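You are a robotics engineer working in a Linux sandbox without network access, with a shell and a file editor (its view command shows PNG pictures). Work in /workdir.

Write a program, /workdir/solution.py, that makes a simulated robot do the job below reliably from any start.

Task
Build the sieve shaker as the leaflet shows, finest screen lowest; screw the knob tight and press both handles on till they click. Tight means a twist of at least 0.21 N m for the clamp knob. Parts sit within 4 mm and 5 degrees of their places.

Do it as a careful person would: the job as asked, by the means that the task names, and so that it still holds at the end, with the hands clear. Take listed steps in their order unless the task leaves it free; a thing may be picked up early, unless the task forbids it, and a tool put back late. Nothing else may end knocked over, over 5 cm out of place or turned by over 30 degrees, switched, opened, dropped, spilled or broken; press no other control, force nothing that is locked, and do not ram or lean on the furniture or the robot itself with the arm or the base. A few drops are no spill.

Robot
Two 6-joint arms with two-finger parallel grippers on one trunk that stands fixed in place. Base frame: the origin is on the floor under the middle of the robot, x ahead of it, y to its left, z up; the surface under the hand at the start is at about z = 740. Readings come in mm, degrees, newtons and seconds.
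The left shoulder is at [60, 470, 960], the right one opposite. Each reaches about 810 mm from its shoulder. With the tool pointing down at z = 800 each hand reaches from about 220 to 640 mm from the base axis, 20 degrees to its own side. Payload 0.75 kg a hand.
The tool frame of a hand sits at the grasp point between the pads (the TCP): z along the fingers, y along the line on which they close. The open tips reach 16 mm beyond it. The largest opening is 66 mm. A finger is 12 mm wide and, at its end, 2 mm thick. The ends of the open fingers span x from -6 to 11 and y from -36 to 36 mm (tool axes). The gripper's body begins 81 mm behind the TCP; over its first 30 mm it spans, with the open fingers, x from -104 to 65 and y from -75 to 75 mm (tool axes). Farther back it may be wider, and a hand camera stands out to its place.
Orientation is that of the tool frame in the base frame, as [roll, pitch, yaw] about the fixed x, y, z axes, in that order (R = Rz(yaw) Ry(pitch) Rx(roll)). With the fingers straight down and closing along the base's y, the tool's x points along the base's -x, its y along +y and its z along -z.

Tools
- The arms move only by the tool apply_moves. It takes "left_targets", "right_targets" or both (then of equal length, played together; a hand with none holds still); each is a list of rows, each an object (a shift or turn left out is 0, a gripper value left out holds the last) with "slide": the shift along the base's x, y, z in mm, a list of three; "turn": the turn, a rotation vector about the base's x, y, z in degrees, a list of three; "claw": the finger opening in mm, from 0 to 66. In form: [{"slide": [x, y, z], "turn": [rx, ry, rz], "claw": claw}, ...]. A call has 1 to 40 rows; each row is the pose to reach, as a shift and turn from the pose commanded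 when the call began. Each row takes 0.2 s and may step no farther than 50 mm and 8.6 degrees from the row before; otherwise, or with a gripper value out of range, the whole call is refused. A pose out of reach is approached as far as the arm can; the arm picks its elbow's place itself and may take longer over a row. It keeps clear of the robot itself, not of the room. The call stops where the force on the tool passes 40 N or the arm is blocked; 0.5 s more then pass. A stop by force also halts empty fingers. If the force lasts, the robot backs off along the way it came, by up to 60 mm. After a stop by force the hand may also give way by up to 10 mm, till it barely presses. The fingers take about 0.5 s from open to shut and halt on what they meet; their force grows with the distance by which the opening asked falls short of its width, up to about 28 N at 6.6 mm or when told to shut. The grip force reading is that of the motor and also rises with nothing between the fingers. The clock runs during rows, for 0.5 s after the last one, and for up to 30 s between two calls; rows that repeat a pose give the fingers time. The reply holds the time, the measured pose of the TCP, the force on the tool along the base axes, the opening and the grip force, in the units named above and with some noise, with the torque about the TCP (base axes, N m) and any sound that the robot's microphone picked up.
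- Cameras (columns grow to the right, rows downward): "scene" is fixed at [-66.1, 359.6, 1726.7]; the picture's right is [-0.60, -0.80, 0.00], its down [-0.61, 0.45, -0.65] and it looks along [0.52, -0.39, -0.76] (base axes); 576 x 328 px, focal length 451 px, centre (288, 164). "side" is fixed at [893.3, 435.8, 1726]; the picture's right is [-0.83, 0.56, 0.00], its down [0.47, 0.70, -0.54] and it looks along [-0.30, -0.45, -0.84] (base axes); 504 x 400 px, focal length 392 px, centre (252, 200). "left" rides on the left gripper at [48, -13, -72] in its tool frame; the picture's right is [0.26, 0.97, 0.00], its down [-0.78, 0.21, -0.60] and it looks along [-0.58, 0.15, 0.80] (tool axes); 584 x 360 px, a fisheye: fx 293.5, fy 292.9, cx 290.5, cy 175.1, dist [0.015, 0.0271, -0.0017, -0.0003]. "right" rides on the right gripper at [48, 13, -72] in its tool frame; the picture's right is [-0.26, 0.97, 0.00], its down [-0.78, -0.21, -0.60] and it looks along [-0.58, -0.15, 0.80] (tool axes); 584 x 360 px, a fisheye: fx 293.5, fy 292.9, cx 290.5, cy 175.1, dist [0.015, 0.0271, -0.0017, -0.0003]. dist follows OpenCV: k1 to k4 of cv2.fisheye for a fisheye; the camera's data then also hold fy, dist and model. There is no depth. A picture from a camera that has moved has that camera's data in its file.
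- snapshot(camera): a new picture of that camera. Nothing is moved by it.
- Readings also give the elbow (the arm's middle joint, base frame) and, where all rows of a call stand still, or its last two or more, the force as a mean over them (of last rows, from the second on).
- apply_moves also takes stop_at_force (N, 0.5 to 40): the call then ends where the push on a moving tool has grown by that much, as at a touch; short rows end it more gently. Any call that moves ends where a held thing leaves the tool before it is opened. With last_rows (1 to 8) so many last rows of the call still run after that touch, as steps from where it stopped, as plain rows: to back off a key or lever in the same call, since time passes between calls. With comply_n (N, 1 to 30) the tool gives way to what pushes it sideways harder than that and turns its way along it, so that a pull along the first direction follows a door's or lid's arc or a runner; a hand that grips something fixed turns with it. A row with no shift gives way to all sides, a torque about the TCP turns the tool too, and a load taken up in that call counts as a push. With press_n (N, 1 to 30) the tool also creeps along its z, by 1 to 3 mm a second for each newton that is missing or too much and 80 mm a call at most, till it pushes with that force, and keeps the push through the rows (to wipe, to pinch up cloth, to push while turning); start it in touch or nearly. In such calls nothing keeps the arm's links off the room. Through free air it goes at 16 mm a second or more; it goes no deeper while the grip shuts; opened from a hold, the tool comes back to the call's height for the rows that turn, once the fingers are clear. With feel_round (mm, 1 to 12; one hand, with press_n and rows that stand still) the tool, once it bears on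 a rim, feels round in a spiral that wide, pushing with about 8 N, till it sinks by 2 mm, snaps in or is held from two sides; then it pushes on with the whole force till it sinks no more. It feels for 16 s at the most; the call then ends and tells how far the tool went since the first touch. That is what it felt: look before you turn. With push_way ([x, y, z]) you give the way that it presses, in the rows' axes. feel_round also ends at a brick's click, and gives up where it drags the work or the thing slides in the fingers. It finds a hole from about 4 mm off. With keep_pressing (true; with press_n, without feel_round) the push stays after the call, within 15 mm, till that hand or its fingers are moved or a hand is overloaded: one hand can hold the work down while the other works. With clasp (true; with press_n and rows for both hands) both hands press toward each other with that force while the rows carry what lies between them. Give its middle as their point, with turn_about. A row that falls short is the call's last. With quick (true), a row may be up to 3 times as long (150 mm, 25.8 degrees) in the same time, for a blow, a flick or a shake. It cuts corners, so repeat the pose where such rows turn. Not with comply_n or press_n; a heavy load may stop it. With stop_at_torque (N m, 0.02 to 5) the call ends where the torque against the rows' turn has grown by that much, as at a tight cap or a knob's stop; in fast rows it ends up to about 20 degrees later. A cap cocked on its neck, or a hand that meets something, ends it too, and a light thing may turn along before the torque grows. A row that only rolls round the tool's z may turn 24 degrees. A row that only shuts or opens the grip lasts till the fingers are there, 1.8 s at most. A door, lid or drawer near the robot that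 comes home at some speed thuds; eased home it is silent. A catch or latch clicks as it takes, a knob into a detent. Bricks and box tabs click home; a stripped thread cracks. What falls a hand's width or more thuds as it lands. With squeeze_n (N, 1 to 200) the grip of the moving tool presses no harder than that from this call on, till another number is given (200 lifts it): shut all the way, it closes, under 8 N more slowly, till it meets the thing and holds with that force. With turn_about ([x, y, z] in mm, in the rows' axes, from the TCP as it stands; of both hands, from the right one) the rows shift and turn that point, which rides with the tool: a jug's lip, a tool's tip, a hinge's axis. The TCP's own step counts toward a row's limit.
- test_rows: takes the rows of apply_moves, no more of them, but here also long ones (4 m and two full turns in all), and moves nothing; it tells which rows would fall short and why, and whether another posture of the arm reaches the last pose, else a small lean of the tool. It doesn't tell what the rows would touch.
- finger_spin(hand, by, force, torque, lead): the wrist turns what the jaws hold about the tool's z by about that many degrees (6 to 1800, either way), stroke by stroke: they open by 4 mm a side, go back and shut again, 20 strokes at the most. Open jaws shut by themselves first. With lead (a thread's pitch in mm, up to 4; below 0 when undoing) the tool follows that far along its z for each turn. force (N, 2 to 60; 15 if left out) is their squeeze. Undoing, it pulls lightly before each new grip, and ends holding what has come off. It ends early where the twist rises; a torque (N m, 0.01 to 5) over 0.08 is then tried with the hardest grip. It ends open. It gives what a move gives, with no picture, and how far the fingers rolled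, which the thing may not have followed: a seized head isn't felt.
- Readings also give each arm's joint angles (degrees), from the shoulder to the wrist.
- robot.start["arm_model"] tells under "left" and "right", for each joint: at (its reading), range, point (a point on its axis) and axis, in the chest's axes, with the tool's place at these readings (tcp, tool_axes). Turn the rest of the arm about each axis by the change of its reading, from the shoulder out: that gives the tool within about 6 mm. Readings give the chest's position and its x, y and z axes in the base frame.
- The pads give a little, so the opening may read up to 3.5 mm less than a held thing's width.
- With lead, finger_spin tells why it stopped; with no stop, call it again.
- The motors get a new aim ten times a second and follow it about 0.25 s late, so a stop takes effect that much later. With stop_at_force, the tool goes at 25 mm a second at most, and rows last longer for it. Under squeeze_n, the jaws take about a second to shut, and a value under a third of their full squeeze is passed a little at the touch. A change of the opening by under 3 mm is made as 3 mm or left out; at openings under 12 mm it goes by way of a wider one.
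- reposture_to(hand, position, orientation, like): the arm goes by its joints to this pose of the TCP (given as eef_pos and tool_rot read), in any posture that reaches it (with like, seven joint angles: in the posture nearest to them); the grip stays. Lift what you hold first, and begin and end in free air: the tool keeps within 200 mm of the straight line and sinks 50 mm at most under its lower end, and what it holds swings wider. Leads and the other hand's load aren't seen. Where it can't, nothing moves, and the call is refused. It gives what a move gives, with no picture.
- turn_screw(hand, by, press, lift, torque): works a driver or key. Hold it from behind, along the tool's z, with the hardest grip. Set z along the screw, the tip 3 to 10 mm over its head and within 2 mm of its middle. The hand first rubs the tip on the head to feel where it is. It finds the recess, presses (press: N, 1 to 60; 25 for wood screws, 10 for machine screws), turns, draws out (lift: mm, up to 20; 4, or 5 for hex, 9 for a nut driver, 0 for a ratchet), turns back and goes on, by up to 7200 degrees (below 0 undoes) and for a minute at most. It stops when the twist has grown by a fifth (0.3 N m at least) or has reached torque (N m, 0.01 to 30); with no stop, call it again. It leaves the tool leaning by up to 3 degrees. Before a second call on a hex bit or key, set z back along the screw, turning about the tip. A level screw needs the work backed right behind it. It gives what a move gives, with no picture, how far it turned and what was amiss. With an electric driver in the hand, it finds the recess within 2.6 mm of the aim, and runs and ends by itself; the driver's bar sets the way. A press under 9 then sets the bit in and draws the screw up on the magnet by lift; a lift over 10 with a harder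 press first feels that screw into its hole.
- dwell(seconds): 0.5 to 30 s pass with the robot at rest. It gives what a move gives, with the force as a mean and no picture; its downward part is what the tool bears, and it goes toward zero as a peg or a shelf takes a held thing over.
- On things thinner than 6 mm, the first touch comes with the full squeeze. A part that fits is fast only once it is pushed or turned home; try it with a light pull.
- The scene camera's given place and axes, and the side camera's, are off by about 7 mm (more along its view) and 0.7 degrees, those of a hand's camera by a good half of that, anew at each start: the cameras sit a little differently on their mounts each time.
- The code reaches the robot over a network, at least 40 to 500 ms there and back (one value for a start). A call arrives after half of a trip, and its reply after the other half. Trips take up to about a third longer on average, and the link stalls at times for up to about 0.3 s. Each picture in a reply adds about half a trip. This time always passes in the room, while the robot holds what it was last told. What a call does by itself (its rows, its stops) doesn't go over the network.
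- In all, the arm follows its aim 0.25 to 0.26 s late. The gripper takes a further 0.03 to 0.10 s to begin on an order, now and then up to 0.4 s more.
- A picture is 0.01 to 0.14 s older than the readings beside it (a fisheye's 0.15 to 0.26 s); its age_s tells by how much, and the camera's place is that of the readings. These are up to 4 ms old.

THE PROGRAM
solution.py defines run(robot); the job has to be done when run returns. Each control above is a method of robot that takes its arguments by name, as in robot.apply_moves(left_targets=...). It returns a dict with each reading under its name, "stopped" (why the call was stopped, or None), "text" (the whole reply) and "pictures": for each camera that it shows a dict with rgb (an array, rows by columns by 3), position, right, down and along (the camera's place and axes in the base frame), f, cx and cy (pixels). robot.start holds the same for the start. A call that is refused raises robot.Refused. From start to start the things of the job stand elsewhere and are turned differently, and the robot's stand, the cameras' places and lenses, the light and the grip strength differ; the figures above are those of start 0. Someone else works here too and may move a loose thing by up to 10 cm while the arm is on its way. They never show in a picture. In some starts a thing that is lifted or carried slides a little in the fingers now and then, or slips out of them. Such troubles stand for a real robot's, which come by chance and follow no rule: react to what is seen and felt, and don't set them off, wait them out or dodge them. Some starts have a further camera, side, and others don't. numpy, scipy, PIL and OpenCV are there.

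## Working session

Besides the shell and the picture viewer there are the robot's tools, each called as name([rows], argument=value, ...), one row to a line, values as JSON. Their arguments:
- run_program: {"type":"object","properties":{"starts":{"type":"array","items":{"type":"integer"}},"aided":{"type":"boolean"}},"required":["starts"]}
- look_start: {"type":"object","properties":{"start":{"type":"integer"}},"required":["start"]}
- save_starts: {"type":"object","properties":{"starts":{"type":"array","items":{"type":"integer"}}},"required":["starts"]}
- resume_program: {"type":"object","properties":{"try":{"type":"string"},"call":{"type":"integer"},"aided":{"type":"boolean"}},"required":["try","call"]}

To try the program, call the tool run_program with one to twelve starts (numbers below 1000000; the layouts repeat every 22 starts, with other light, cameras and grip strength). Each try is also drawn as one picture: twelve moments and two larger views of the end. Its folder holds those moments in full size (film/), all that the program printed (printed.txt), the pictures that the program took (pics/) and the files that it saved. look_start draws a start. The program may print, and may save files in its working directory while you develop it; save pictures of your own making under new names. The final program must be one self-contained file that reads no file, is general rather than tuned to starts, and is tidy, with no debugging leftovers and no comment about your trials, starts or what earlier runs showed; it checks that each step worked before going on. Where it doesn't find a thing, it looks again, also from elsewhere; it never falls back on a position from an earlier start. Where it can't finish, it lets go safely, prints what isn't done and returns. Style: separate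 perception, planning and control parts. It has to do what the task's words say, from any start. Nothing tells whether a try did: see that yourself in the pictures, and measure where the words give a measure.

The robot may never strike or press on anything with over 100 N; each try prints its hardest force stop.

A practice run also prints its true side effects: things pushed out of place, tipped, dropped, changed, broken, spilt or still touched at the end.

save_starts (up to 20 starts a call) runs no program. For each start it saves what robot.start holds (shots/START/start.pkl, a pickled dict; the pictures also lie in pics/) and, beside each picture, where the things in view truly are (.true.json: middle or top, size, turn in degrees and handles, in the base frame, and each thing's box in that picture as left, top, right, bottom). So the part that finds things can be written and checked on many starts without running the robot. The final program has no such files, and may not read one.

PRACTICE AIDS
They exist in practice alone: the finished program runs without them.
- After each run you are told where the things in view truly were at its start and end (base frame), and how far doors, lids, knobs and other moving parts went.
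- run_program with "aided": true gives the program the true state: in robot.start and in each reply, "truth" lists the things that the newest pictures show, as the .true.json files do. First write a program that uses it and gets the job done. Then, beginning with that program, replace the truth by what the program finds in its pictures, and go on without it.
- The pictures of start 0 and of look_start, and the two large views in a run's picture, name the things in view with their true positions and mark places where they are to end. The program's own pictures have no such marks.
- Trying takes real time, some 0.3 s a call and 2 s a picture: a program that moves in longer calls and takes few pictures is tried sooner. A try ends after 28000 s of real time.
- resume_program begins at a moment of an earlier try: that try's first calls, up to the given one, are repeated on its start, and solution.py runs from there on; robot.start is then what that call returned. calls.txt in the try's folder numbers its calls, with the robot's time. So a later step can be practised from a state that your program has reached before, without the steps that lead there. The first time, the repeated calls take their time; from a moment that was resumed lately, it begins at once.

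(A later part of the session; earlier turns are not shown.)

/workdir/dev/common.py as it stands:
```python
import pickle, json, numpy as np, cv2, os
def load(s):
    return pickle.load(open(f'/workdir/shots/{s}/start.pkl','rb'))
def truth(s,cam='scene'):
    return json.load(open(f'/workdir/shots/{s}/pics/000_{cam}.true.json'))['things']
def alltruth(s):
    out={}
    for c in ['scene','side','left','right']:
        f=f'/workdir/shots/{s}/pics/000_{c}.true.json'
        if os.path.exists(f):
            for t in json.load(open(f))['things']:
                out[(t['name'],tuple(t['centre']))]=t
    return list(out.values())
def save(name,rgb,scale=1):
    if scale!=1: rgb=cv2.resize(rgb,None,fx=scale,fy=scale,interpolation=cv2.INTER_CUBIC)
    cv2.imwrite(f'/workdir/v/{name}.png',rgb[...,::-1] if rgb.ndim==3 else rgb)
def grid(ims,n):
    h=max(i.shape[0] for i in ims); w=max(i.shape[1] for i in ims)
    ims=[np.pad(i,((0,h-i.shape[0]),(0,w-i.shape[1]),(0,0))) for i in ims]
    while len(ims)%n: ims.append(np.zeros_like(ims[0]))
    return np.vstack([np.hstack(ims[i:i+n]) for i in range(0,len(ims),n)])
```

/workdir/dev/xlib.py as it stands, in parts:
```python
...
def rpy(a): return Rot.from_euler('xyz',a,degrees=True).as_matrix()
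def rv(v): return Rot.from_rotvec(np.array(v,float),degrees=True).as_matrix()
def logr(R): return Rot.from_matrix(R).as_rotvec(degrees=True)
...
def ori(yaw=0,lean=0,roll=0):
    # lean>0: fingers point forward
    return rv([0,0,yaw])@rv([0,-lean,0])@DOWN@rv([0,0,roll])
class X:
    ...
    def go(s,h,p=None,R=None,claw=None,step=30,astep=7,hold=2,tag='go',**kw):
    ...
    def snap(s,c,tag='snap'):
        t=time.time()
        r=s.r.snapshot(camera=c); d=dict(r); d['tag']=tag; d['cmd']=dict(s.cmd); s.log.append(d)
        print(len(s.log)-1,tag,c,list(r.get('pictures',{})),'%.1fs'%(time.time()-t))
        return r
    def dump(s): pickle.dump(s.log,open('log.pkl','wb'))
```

View /workdir/v/a.png

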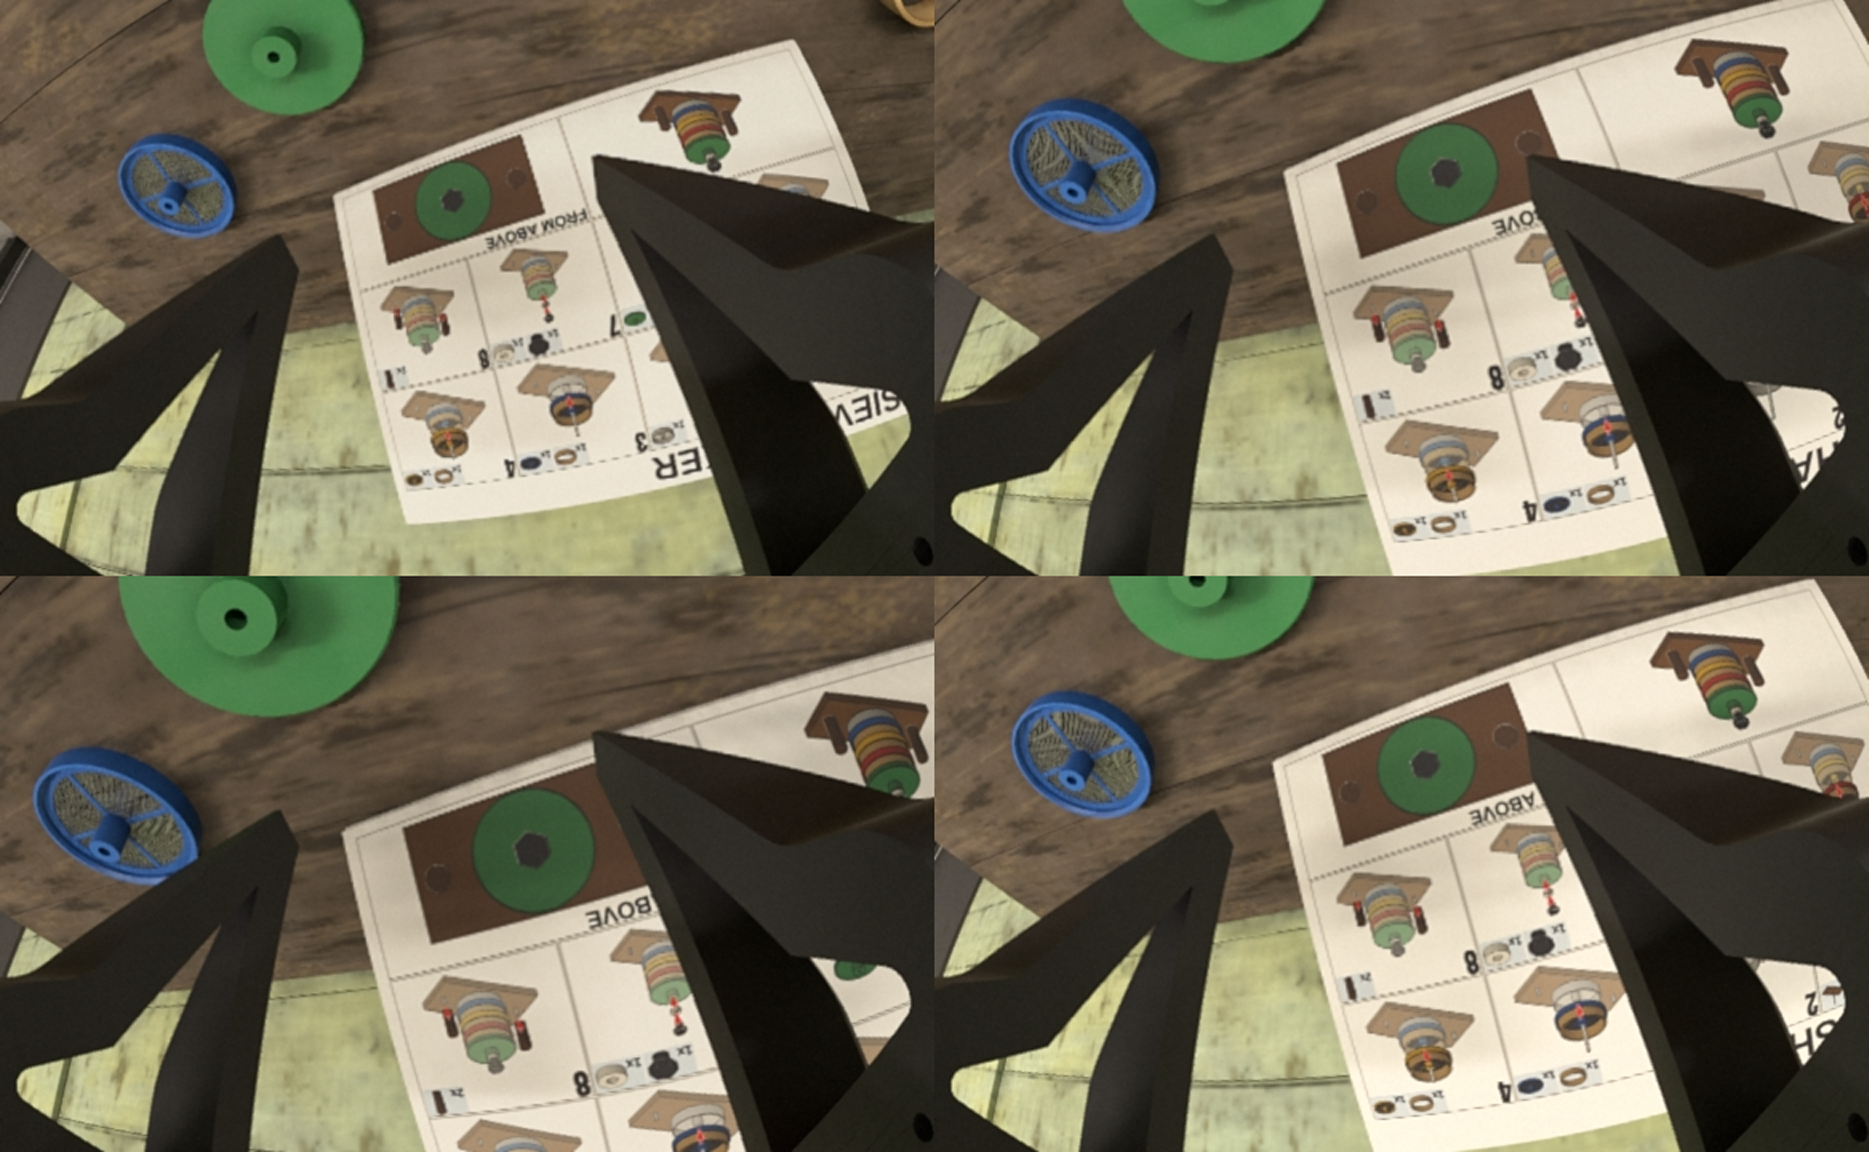

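```bash
cd /workdir; cat >> dev/xlib.py <<'E'
SH={'left':np.array([60,470,960.]),'right':np.array([60,-470,960.])}
UP,OFF,FORE,HAND=305.85,11.23,300.,199.7
def fk(h,q):
    q=[q[0],q[1],q[3],q[4],q[5],q[6]] if len(q)==7 else q
    s=-1 if h=='left' else 1
    R=rv([0,0,s*q[0]]); p=SH[h]+R@rv([0,q[1]+OFF,0])@[0,0,UP]
    R=R@rv([0,q[1]+q[2],0]); p=p+R@[0,0,FORE]
    R=R@rv([0,0,s*q[3]])@rv([0,q[4],0])@rv([0,0,s*q[5]])
    return p+R[:,2]*HAND,R
def ik(h,p,R):
    s=-1 if h=='left' else 1
    w=np.array(p)-R[:,2]*HAND-SH[h]; az=np.degrees(np.arctan2(w[1],w[0])); r=np.hypot(w[0],w[1]); d=np.hypot(r,w[2])
    c=(d*d-UP*UP-FORE*FORE)/(2*UP*FORE)
    if abs(c)>1: return None
    b=np.arccos(c); a=np.degrees(np.arctan2(r,w[2])-np.arctan2(FORE*np.sin(b),UP+FORE*c))
    q2=a-OFF; q3=np.degrees(b)+OFF
    M=(rv([0,0,az])@rv([0,q2+q3,0])).T@R
    q5=np.degrees(np.arccos(np.clip(M[2,2],-1,1))); q4=np.degrees(np.arctan2(M[1,2],M[0,2])); q6=np.degrees(np.arctan2(M[2,1],-M[2,0]))
    if abs(q4)>90: q4-=180*np.sign(q4); q5=-q5; q6-=180*np.sign(q6)
    return np.array([s*az,q2,q3,s*q4,q5,s*q6])
def az(h,p): return np.degrees(np.arctan2(p[1]-SH[h][1],p[0]-SH[h][0]))
def ok(h,p,R):
    q=ik(h,p,R); return q is not None and q[1]<67 and q[2]>28 and -100<q[4]<120
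def auto(h,p,lean=0,roll=0):
    while lean<90 and not ok(h,p,ori(az(h,p),lean,roll)): lean+=1
    return ori(az(h,p),lean,roll)
E
cd dev; python3 -c "
from common import *
from xlib import *
np.set_printoptions(precision=2,suppress=True,linewidth=200)
L=pickle.load(open('../runs/003_start0/log.pkl','rb'))
for i in (0,3,9,24,30):
  for h in ('left','right'):
    r=L[i]; p,R=fk(h,r[h+'_joint angles']); print(h,p-r[h+'_eef_pos'],logr(R@rpy(r[h+'_tool_rot']).T), ik(h,r[h+'_eef_pos'],rpy(r[h+'_tool_rot'])),r[h+'_joint angles'])
for rr in (500,550,600,630,660,690,730,770):
  for z in (760,850,950):
    p=SH['right']+[rr,0,z-960]; 
    print(rr,z,' '.join('%d:%s'%(l,('%.0f/%.0f/%.0f'%tuple(ik('right',p,ori(0,l))[[1,2,4]]) if ik('right',p,ori(0,l)) is not None else '-')) for l in (0,15,30,45,60,75,90)))
"
```

```text
left [ 0.01 -0.04  0.39] [0.01 0.   0.04] [ 39.09  -0.8  102.37   0.21  78.52  39.15] [39.1, -0.8, 0.0, 102.3, 0.2, 78.6, 39.2]
right [-0.17 -0.06 -0.28] [0.   0.06 0.12] [27.41 12.09 89.66 -0.13 79.1  27.23] [27.4, 12.1, 0.0, 89.7, -0.1, 79.1, 27.1]
left [-0.35  0.28  0.07] [0.07 0.08 0.04] [ 39.1   -0.88 102.49   0.21  78.48  39.15] [39.1, -0.9, 0.0, 102.5, 0.2, 78.6, 39.2]
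right [0.06 0.01 0.05] [ 0.05  0.06 -0.02] [29.63 49.64 18.73 -9.87 93.51 27.33] [29.6, 49.9, 0.0, 18.2, -9.8, 93.8, 27.3]
left [-0.09  0.19  0.17] [0.01 0.   0.04] [ 39.11  -0.96 102.59   0.21  78.47  39.17] [39.1, -1.0, 0.0, 102.6, 0.2, 78.5, 39.2]
right [-0.43  0.38 -0.13] [-0.03  0.05  0.13] [23.36 57.39 15.4  -7.63 88.45 22.35] [23.4, 57.1, 0.0, 16.0, -7.6, 88.2, 22.3]
left [-0.05  0.17  0.47] [-0.05  0.02 -0.06] [ 39.15  -1.15 102.73   0.14  78.43  39.22] [39.1, -1.2, 0.0, 102.7, 0.2, 78.5, 39.1]
right [-0.01 -0.36 -0.03] [-0.03  0.02  0.04] [ 26.39  10.41 152.58  88.06 -11.92 -53.64] [26.3, 10.4, 0.0, 152.6, -92.0, 11.9, 126.3]
left [ 0.27  0.4  -0.19] [-0.01  0.04  0.01] [31.36 68.06 20.65  0.17 89.66 31.65] [31.3, 68.2, 0.0, 20.4, 0.2, 89.8, 31.6]
right [0.2  0.19 0.35] [0.09 0.04 0.  ] [ 26.37  10.5  152.75  87.39 -11.92 -53.03] [26.3, 10.4, 0.0, 152.7, -92.0, 11.8, 126.3]
500 760 0:45/80/55 15:38/96/31 30:35/108/7 45:36/117/-18 60:41/122/-43 75:50/123/-67 90:60/118/-88
500 850 0:36/77/67 15:28/94/44 30:22/107/20 45:21/118/-4 60:24/126/-30 75:31/129/-56 90:42/128/-79
500 950 0:30/67/82 15:20/85/60 30:13/100/37 45:8/113/13 60:8/123/-11 75:13/130/-37 90:21/132/-63
550 760 0:54/61/65 15:45/81/39 30:41/95/14 45:41/105/-11 60:44/111/-35 75:52/112/-59 90:61/108/-79
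550 850 0:47/57/76 15:36/78/51 30:30/94/26 45:28/106/1 60:30/114/-24 75:35/118/-48 90:44/117/-71
550 950 0:44/44/93 15:30/69/66 30:22/87/42 45:17/101/17 60:16/112/-7 75:19/118/-33 90:27/121/-57
600 760 0:71/27/82 15:55/62/49 30:48/80/22 45:46/92/-3 60:49/98/-27 75:55/100/-50 90:63/96/-69
600 850 0:- 15:47/59/60 30:38/79/33 45:35/92/8 60:36/102/-17 75:40/106/-41 90:48/105/-63
600 950 0:- 15:43/46/76 30:31/71/48 45:25/87/22 60:23/99/-3 75:26/106/-27 90:32/108/-51
630 760 0:- 15:62/46/57 30:53/69/28 45:50/83/2 60:52/90/-22 75:58/92/-45 90:66/88/-64
630 850 0:- 15:55/42/68 30:44/68/38 45:39/83/12 60:40/93/-13 75:44/98/-36 90:51/97/-58
630 950 0:- 15:- 30:38/59/53 45:31/78/26 60:28/91/1 75:30/98/-24 90:36/101/-47
660 760 0:- 15:- 30:60/56/35 45:55/72/8 60:56/81/-17 75:61/83/-39 90:69/79/-58
660 850 0:- 15:- 30:51/54/45 45:45/73/17 60:44/84/-8 75:47/89/-32 90:54/89/-53
660 950 0:- 15:- 30:47/43/60 45:37/67/31 60:34/82/5 75:35/90/-20 90:40/92/-42
690 760 0:- 15:- 30:69/37/44 45:61/60/14 60:60/70/-11 75:65/73/-33 90:72/69/-52
690 850 0:- 15:- 30:61/34/54 45:51/61/23 60:49/74/-3 75:52/80/-26 90:58/79/-47
690 950 0:- 15:- 30:- 45:44/54/37 60:39/71/10 75:40/80/-15 90:44/83/-38
730 760 0:- 15:- 30:- 45:72/36/27 60:68/53/-1 75:71/57/-24 90:79/53/-42
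730 850 0:- 15:- 30:- 45:63/38/35 60:57/57/6 75:58/65/-18 90:64/64/-39
730 950 0:- 15:- 30:- 45:61/22/52 60:48/54/18 75:47/66/-8 90:51/69/-30
770 760 0:- 15:- 30:- 45:- 60:86/16/18 75:83/32/-10 90:94/19/-23
770 850 0:- 15:- 30:- 45:- 60:70/31/19 75:68/45/-8 90:73/44/-28
770 950 0:- 15:- 30:- 45:- 60:66/21/34 75:58/46/2 90:60/51/-21
```

```bash
cd /workdir; cat > dev/x1.py <<'E'
def aim(x,h,tgt,dist,lean,tag,off=15,dyaw=0):
    tgt=np.array(tgt,float)
    while True:
        R=ori(az(h,tgt)+dyaw,lean); p=tgt-R[:,2]*dist+R[:,0]*off
        if ok(h,p,R): break
        lean+=2
    x.go(h,p,R,tag=tag+' %d'%lean); x.snap(h,tag)
def run(robot):
    x=X(robot)
    try:
        x.go('left',[330,300,1000],ori(-30,0))
        aim(x,'right',[570,-106,935],60,30,'rodtip')
        aim(x,'right',[570,-106,930],35,50,'rodtip')
        aim(x,'right',[570,-106,830],170,35,'rod')
        aim(x,'right',[562,-200,765],60,30,'peg')
        x.go('right',[450,-200,900],ori(30,0))
        aim(x,'right',[429,-125,755],70,0,'knob')
        aim(x,'right',[429,-125,755],60,45,'knob')
        x.go('right',[400,-200,880],ori(30,0))
        aim(x,'right',[357,-231,755],80,0,'coarse')
        aim(x,'right',[357,-231,755],45,0,'coarse')
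        x.go('right',[420,-290,880],ori(30,10))
        aim(x,'right',[486,-274,785],80,30,'handle')
        x.go('right',[550,-330,900],ori(20,20))
        aim(x,'right',[631,-335,760],70,0,'cover')
        aim(x,'right',[631,-335,760],90,50,'cover')
        aim(x,'right',[716,-507,760],50,20,'fine')
        aim(x,'right',[716,-507,760],90,55,'fine')
        x.go('right',[400,-300,950],ori(20,0))
        aim(x,'left',[530,342,755],70,0,'medium')
        aim(x,'left',[485,127,755],70,0,'pan')
        aim(x,'left',[485,127,755],90,45,'pan')
        aim(x,'left',[427,-44,745],110,30,'washer')
        x.go('left',[480,150,900],ori(-30,20))
        aim(x,'left',[643,171,755],80,20,'hoop')
        aim(x,'left',[570,-106,800],200,50,'base')
        x.go('left',[380,50,950],ori(-55,50))
        x.go('right',[440,-90,950],ori(35,45)); x.snap('left','grip'); x.snap('scene'); x.snap('side')
        x.go('right',claw=0,hold=5); x.snap('right','shut')
        x.go('right',claw=20,hold=5); x.snap('right','w20')
        x.go('right',claw=40,hold=5); x.snap('right','w40')
    finally:
        x.dump()
E
cat dev/xlib.py dev/x1.py > solution.py
```

```text
(no output)
```

run_program(starts=[0], aided=true)

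```text
start 0: the program ran to its end; ended at 65 s after 56 calls; force stops 0; side effects: sv grip1 is still touched; sv grip1 does not stay where it was left; picture: runs/004_start0/film.png
truly, at the start (base frame, mm): shaker base middle [570.0, -106.0, 837.0], turned -95.0 degrees; catch pan middle [485.0, 127.0, 755.0], turned -57.0 degrees; fine screen middle [716.0, -507.0, 755.0], turned -94.0 degrees; wooden hoop middle [736.0, 308.0, 755.0], turned -90.0 degrees; medium screen middle [530.0, 342.0, 755.0], turned -95.0 degrees; wooden hoop middle [412.0, -500.0, 755.0], turned -95.0 degrees; coarse screen middle [357.0, -231.0, 755.0], turned -98.0 degrees; wooden hoop middle [643.0, 171.0, 755.0], turned -102.0 degrees; shaker cover middle [631.0, -335.0, 754.0], turned -93.0 degrees; thick washer middle [427.0, -44.0, 745.0], turned -98.0 degrees; clamp knob middle [429.0, -125.0, 754.0], turned -78.0 degrees; wooden handle middle [405.0, 17.0, 776.0], turned -69.0 degrees; wooden handle middle [486.0, -274.0, 776.0], turned -79.0 degrees
truly, at the end (base frame, mm): shaker base middle [575.0, -99.0, 837.0], turned -92.0 degrees; catch pan middle [485.0, 127.0, 755.0], turned -57.0 degrees; fine screen middle [716.0, -507.0, 755.0], turned -94.0 degrees; wooden hoop middle [736.0, 308.0, 755.0], turned -90.0 degrees; medium screen middle [530.0, 342.0, 755.0], turned -95.0 degrees; wooden hoop middle [412.0, -500.0, 755.0], turned -95.0 degrees; coarse screen middle [357.0, -231.0, 755.0], turned -98.0 degrees; wooden hoop middle [643.0, 171.0, 755.0], turned -102.0 degrees; shaker cover middle [631.0, -335.0, 754.0], turned -93.0 degrees; thick washer middle [427.0, -44.0, 745.0], turned -98.0 degrees; clamp knob middle [429.0,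 -125.0, 754.0], turned -78.0 degrees; wooden handle middle [405.0, 17.0, 776.0], turned -69.0 degrees; wooden handle middle [492.0, -258.0, 778.0], turned -66.0 degrees; shaker leaflet middle [844.0, -143.0, 873.0], turned -81.0 degrees
.7, -3.6, -0.4] w 66.0 None [] 1.0s
24 cover right ['right'] 1.2s
25 cover 50 right t 32.3 cmd [ 554.5 -353.1  806.4] err [-3.2  1.3 -5.8] [0.3 0.8 0.7] F [6.6, 0.8, -3.4] w 66.0 None [] 1.4s
26 cover right ['right'] 1.1s
27 fine 20 right t 34.1 cmd [ 684.9 -505.2  801.9] err [-97.1 108.    1.8] [  2.2 -21.6  11.3] F [-6.7, -2.5, 3.9] w 66.0 None [] 0.9s
28 fine right ['right'] 1.0s
29 fine 55 right t 35.1 cmd [ 633.8 -502.4  799.3] err [-46.4 105.5   4. ] [ 0.5 13.6 12.1] F [-4.7, -0.2, 3.3] w 66.0 None [] 0.5s
30 fine right ['right'] 1.1s
31 go right t 36.0 cmd [ 400. -300.  950.] err [ 187.8  -97.7 -146.5] [ 11.2 -39.9 -11.3] F [1.1, 0.8, -1.5] w 66.0 None [] 0.5s
32 medium 0 left t 38.8 cmd [515.5 345.9 825. ] err [-6.2  1.4  2.3] [-0.8  0.6 -0.3] F [-8.2, 1.3, 2.0] w 66.0 None [] 1.5s
33 medium left ['left'] 1.0s
34 pan 0 left t 41.4 cmd [473.3 136.4 825. ] err [-4.5  1.7  1.7] [-0.5  0.9 -0.1] F [-9.0, 6.3, 0.3] w 66.0 None [] 1.7s
35 pan left ['left'] 1.2s
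36 pan 45 left t 43.5 cmd [427.2 173.6 808. ] err [ 5.4 -3.6 -2.4] [ 5.6  7.6 -0.1] F [7.2, -5.8, -4.7] w 66.0 None [] 1.6s
37 pan left ['left'] 1.1s
38 washer 30 left t 46.1 cmd [387.5  11.3 832.8] err [ 4.2 -2.3  3.1] [ 6.6  5.4 -0.4] F [-5.8, 8.4, 2.0] w 66.0 None [] 2.1s
39 washer left ['left'] 1.4s
40 go left t 48.3 cmd [480. 150. 900.] err [  3.6  -3.2 -10.7] [ 4.3  9.1 -0.1] F [-0.3, -0.1, -4.0] w 66.0 None [] 1.3s
41 hoop 20 left t 50.5 cmd [606.1 189.9 825. ] err [ 5.3 -3.5  0.5] [3.4 8.1 0.1] F [-16.0, 7.4, -0.4] w 66.0 None [] 1.8s
42 hoop left ['left'] 1.0s
43 base 50 left t 53.3 cmd [462.   15.9 917.1] err [  5.4  -6.  -12.2] [ 7.   7.3 -0.7] F [9.0, -9.2, -2.1] w 66.0 None [] 1.8s
44 base left ['left'] 1.2s
45 go left t 55.1 cmd [380.  50. 950.] err [ 9.4 -5.1 -7.1] [ 7.4  6.2 -0.5] F [6.2, -8.3, -1.3] w 66.0 None [] 1.3s
46 go right t 58.1 cmd [440. -90. 950.] err [ 192.7  -94.9 -126.7] [ 29.4 -32.1  -9.9] F [-3.6, -1.6, 9.8] w 66.0 None [] 2.1s
47 grip left ['left'] 1.4s
48 snap scene ['scene'] 0.5s
49 snap side ['side'] 0.6s
50 go right t 60.5 cmd [440. -90. 950.] err [ 190.5  -89.8 -127.5] [ 29.5 -31.9  -9.6] F [-2.6, -0.6, 8.2] w 0.0 None [] 1.4s
51 shut right ['right'] 1.5s
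52 go right t 63.0 cmd [440. -90. 950.] err [ 189.8  -88.3 -126.8] [ 29.8 -31.8  -9.5] F [-1.4, -0.3, 0.7] w 19.9 None [] 1.6s
53 w20 right ['right'] 0.9s
54 go right t 65.0 cmd [440. -90. 950.] err [ 189.7  -88.2 -126.8] [ 29.6 -31.8  -9.3] F [1.6, 1.0, -1.1] w 40.0 None [] 1.4s
55 w40 right ['right'] 1.1s
```

```bash
cd /workdir; grep -v "\['right'\]\|\['left'\]" runs/004_start0/printed.txt | head -17; cd dev; python3 -c "
from common import *
L=pickle.load(open('../runs/004_start0/log.pkl','rb'))
for i,r in enumerate(L):
    for l in r['text'].split('\n'):
        if ':' not in l or 'reach' in l or len(l.split(':')[0])>55 or 'sound' in l: print(i,l)
P=[(i,list(r['pictures'].values())[0]['rgb']) for i,r in enumerate(L) if r.get('pictures')]
print([i for i,p in P])
save('a',grid([p for i,p in P[:12]],3))
save('b',grid([p for i,p in P[12:]],3))
" | grep -v '^[0-9]* taken'
```

```text
0 go left t 2.4 cmd [ 330.  300. 1000.] err [ 1.2 -0.7  2.2] [-0.5  1.   0.1] F [6.6, -4.1, 0.9] w 66.0 None [] 1.6s
1 rodtip 30 right t 4.7 cmd [ 535.  -131.   979.5] err [-1.6 -2.8 -4.5] [0.2 0.8 0.1] F [-8.9, -6.1, -2.0] w 66.0 None [] 1.5s
3 rodtip 50 right t 6.4 cmd [ 540.3 -127.2  941. ] err [  0.1  -0.9 -13.8] [-0.5  1.2  0.6] F [9.9, 7.0, -3.1] w 66.0 None [] 0.7s
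5 rod 35 right t 8.0 cmd [ 480.6 -169.8  960.7] err [ 1.2 -0.  -9.3] [-0.1  0.7  0.3] F [7.8, 5.9, -1.8] w 66.0 None [] 1.1s
7 peg 30 right t 10.2 cmd [ 524.1 -220.4  809.5] err [-5.1 -2.2 -1.1] [0.2 0.4 0.3] F [-5.5, -2.9, 2.4] w 66.0 None [] 1.3s
9 go right t 12.3 cmd [ 450. -200.  900.] err [-2.1 -2.4 -5.6] [-0.1  0.8  0.2] F [-3.5, -3.5, -3.6] w 66.0 None [] 1.4s
10 knob 0 right t 14.1 cmd [ 418.  -135.2  825. ] err [-2.7 -2.9  1.5] [ 0.2  0.6 -0.4] F [-3.8, -4.9, 2.5] w 66.0 None [] 1.4s
12 knob 45 right t 16.7 cmd [ 390.3 -161.2  786.8] err [0.6 1.3 4.5] [0.5 0.  0.4] F [1.3, 2.1, 3.2] w 66.0 None [] 1.7s
14 go right t 19.1 cmd [ 400. -200.  880.] err [-2.8 -1.6  0.9] [0.4 0.  0.4] F [-7.0, -5.7, -0.8] w 66.0 None [] 1.2s
15 coarse 0 right t 20.7 cmd [ 345.3 -240.4  835. ] err [-1.5 -2.2 -1.8] [ 0.1  0.6 -0.2] F [6.8, 4.7, -2.4] w 66.0 None [] 1.1s
17 coarse 0 right t 22.1 cmd [ 345.3 -240.4  800. ] err [ 0.7 -0.7  6.1] [ 0.9 -0.3 -0.1] F [0.7, 0.6, 3.2] w 66.0 None [] 0.8s
19 go right t 24.1 cmd [ 420. -290.  880.] err [-5.6 -2.  -6.6] [-0.3  1.2  0.3] F [-0.3, -0.2, -6.3] w 66.0 None [] 1.2s
20 handle 30 right t 25.7 cmd [ 437.9 -296.1  846.8] err [-0.7  1.1  1.8] [0.4 0.1 0.1] F [4.3, 3.1, 0.9] w 66.0 None [] 1.1s
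22 go right t 27.7 cmd [ 550. -330.  900.] err [-4.1 -0.5 -2.3] [0.5 0.1 0.2] F [-9.0, -1.9, -0.6] w 66.0 None [] 1.0s
23 cover 0 right t 29.5 cmd [ 616.4 -338.5  830. ] err [-3.1  0.7 -1.6] [0.4 0.1 0.3] F [-15.7, -3.6, -0.4] w 66.0 None [] 1.0s
25 cover 50 right t 32.3 cmd [ 554.5 -353.1  806.4] err [-3.2  1.3 -5.8] [0.3 0.8 0.7] F [6.6, 0.8, -3.4] w 66.0 None [] 1.4s
27 fine 20 right t 34.1 cmd [ 684.9 -505.2  801.9] err [-97.1 108.    1.8] [  2.2 -21.6  11.3] F [-6.7, -2.5, 3.9] w 66.0 None [] 0.9s
27 right hand out of reach, approached as far as the arm can: row 3 (row 3: the arm can't take that pose from this posture; short by 26.0 mm and 5.0 degrees)
29 right hand out of reach, approached as far as the arm can: row 1 (row 1: the arm can't take that pose from this posture; short by 10.0 mm and 7.0 degrees)
31 right hand out of reach, approached as far as the arm can: row 1 (row 1: the arm can't take that pose from this posture; short by 25.0 mm and 4.0 degrees)
36 left hand out of reach, approached as far as the arm can: row 7 (row 7: the arm can't take that pose from this posture; short by 11.0 mm and 8.0 degrees)
46 the right wrist leant on something, up to 16 N
50 the right wrist leant on something, up to 15 N
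52 the right wrist leant on something, up to 13 N
[2, 4, 6, 8, 11, 13, 16, 18, 21, 24, 26, 28, 30, 33, 35, 37, 39, 42, 44, 47, 48, 49, 51, 53, 55]
```

View /workdir/v/a.png

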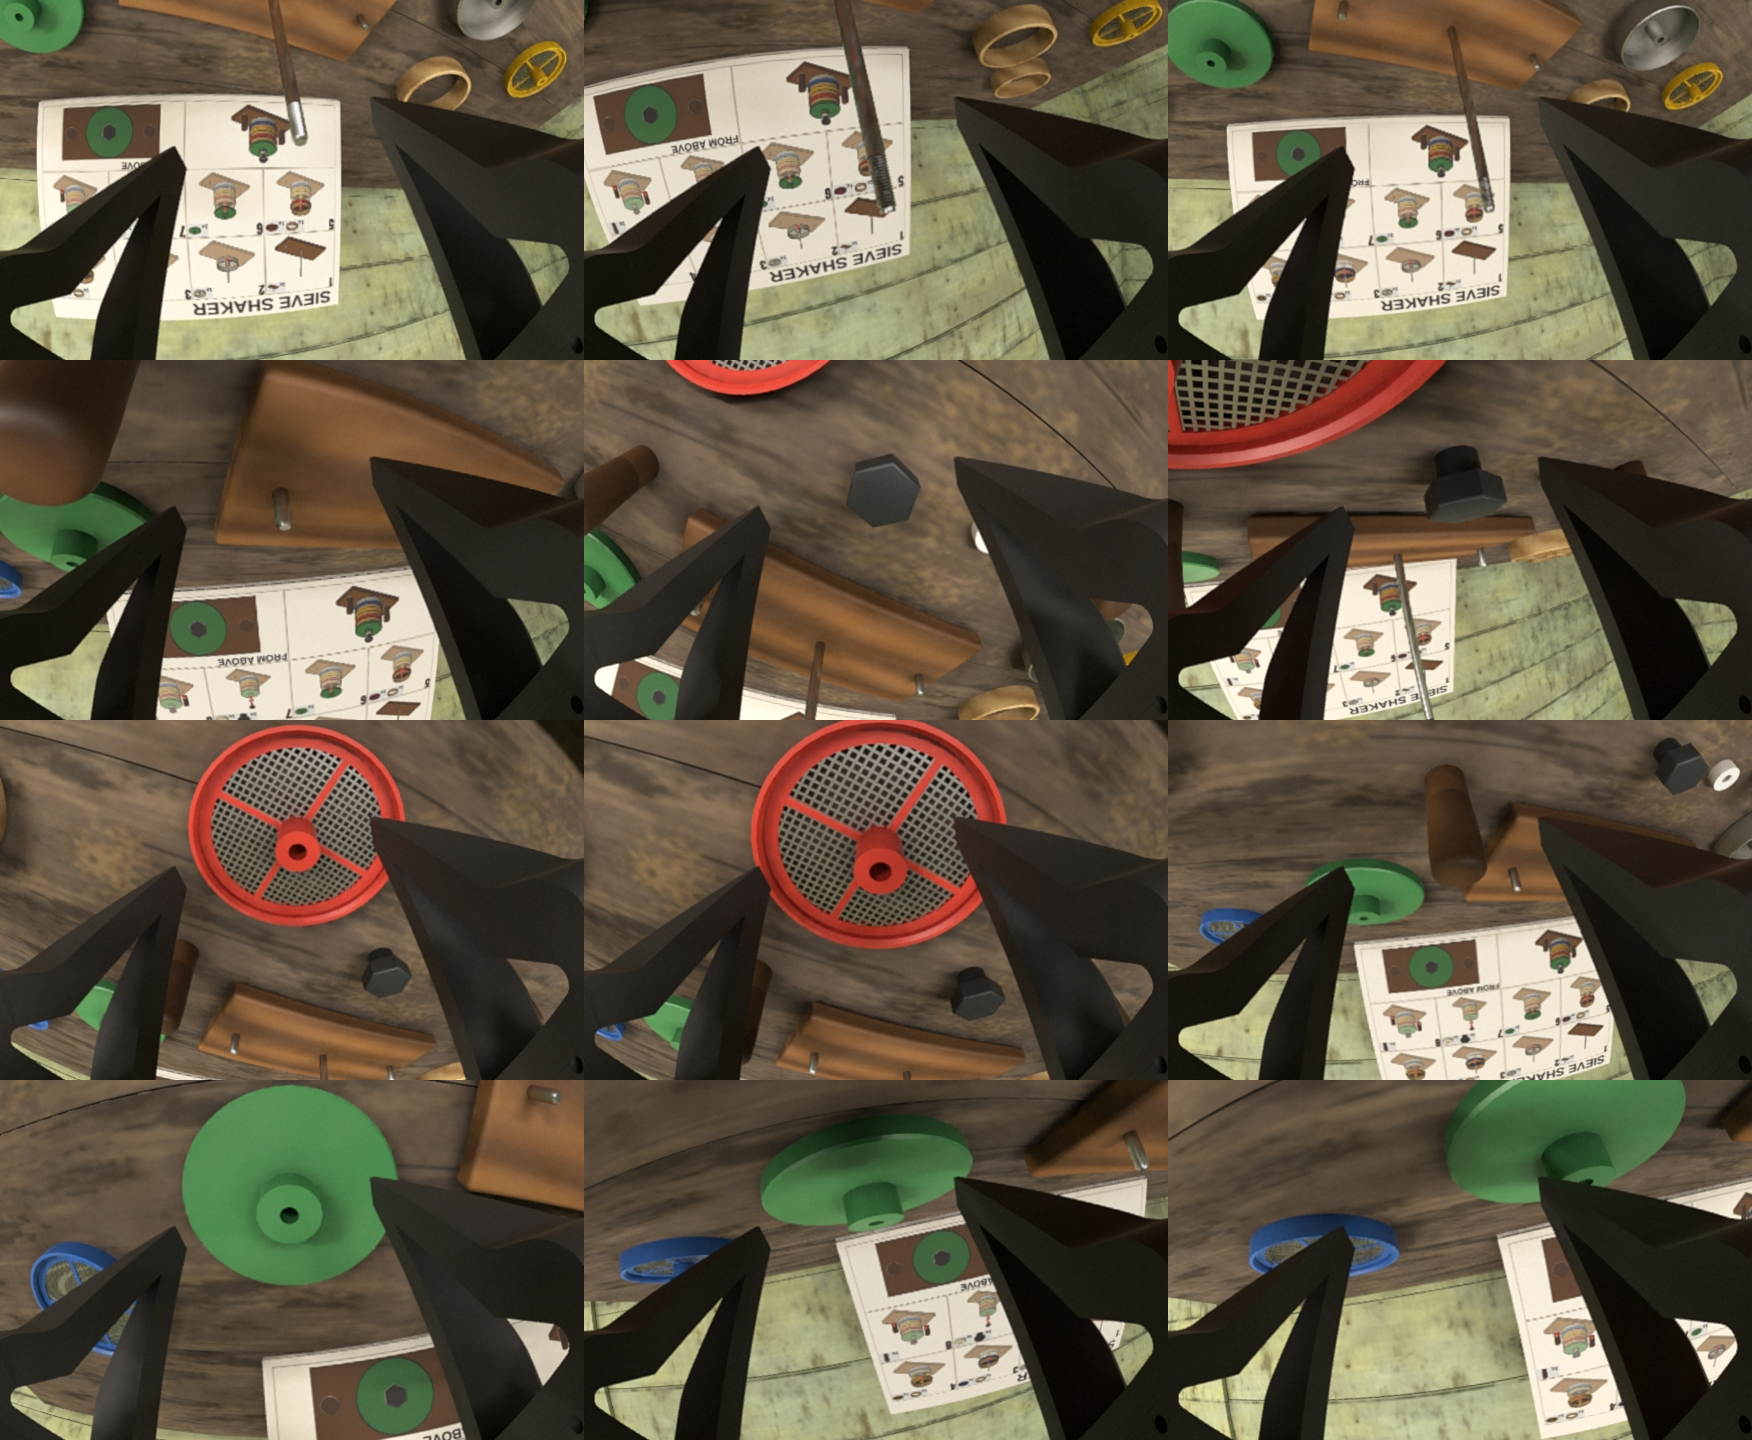

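View /workdir/v/b.png

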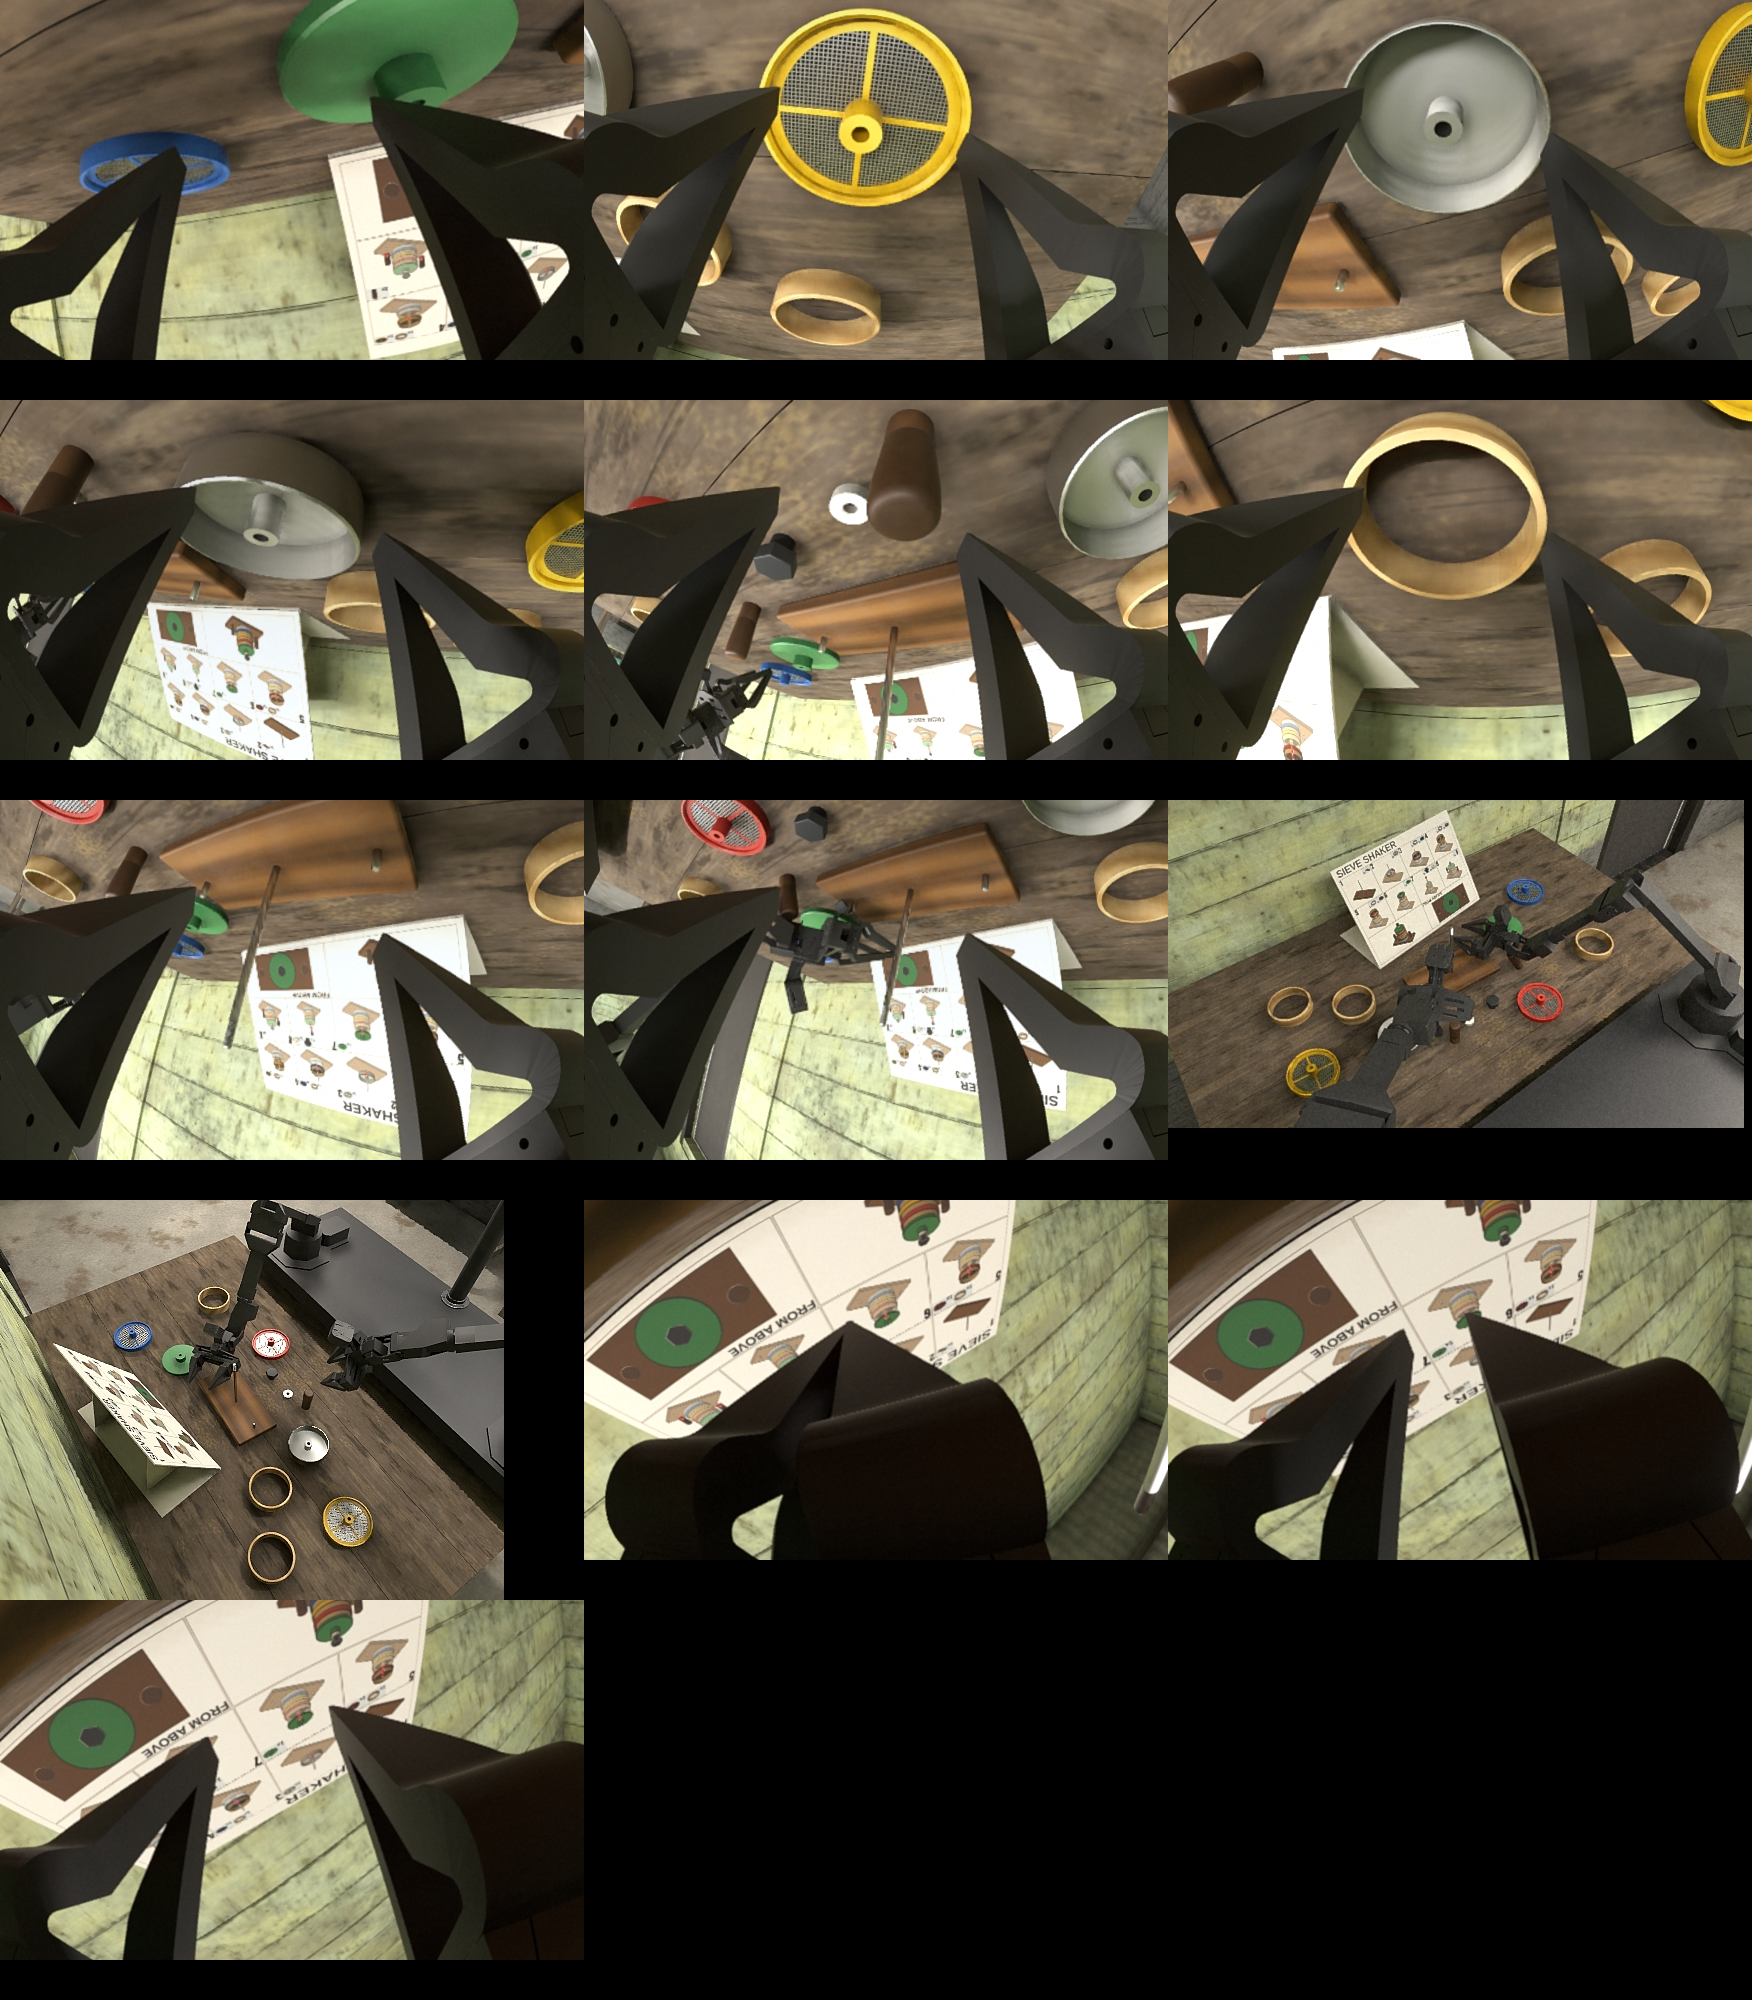

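```bash
cd /workdir/dev; python3 -c "
from common import *
L=pickle.load(open('../runs/004_start0/log.pkl','rb'))
g=lambda i:list(L[i]['pictures'].values())[0]['rgb']
def gam(a,p=0.7): return (255*(a/255.)**p).astype(np.uint8)
def crop(i,x0,y0,x1,y1,s): return cv2.resize(gam(g(i)[y0:y1,x0:x1]),None,fx=s,fy=s,interpolation=cv2.INTER_CUBIC)
save('a',grid([crop(18,160,0,430,235,3),crop(28,70,120,250,210,4.5),crop(26,165,20,400,170,3.4),crop(37,160,20,380,190,3.6)],2))
save('b',grid([crop(13,240,70,360,180,5),crop(4,240,110,360,220,5),crop(8,230,100,350,210,5),crop(21,230,35,370,175,4.2),crop(39,230,0,380,150,4),crop(2,230,50,350,160,5)],3))
"
```

```text
(no output)
```

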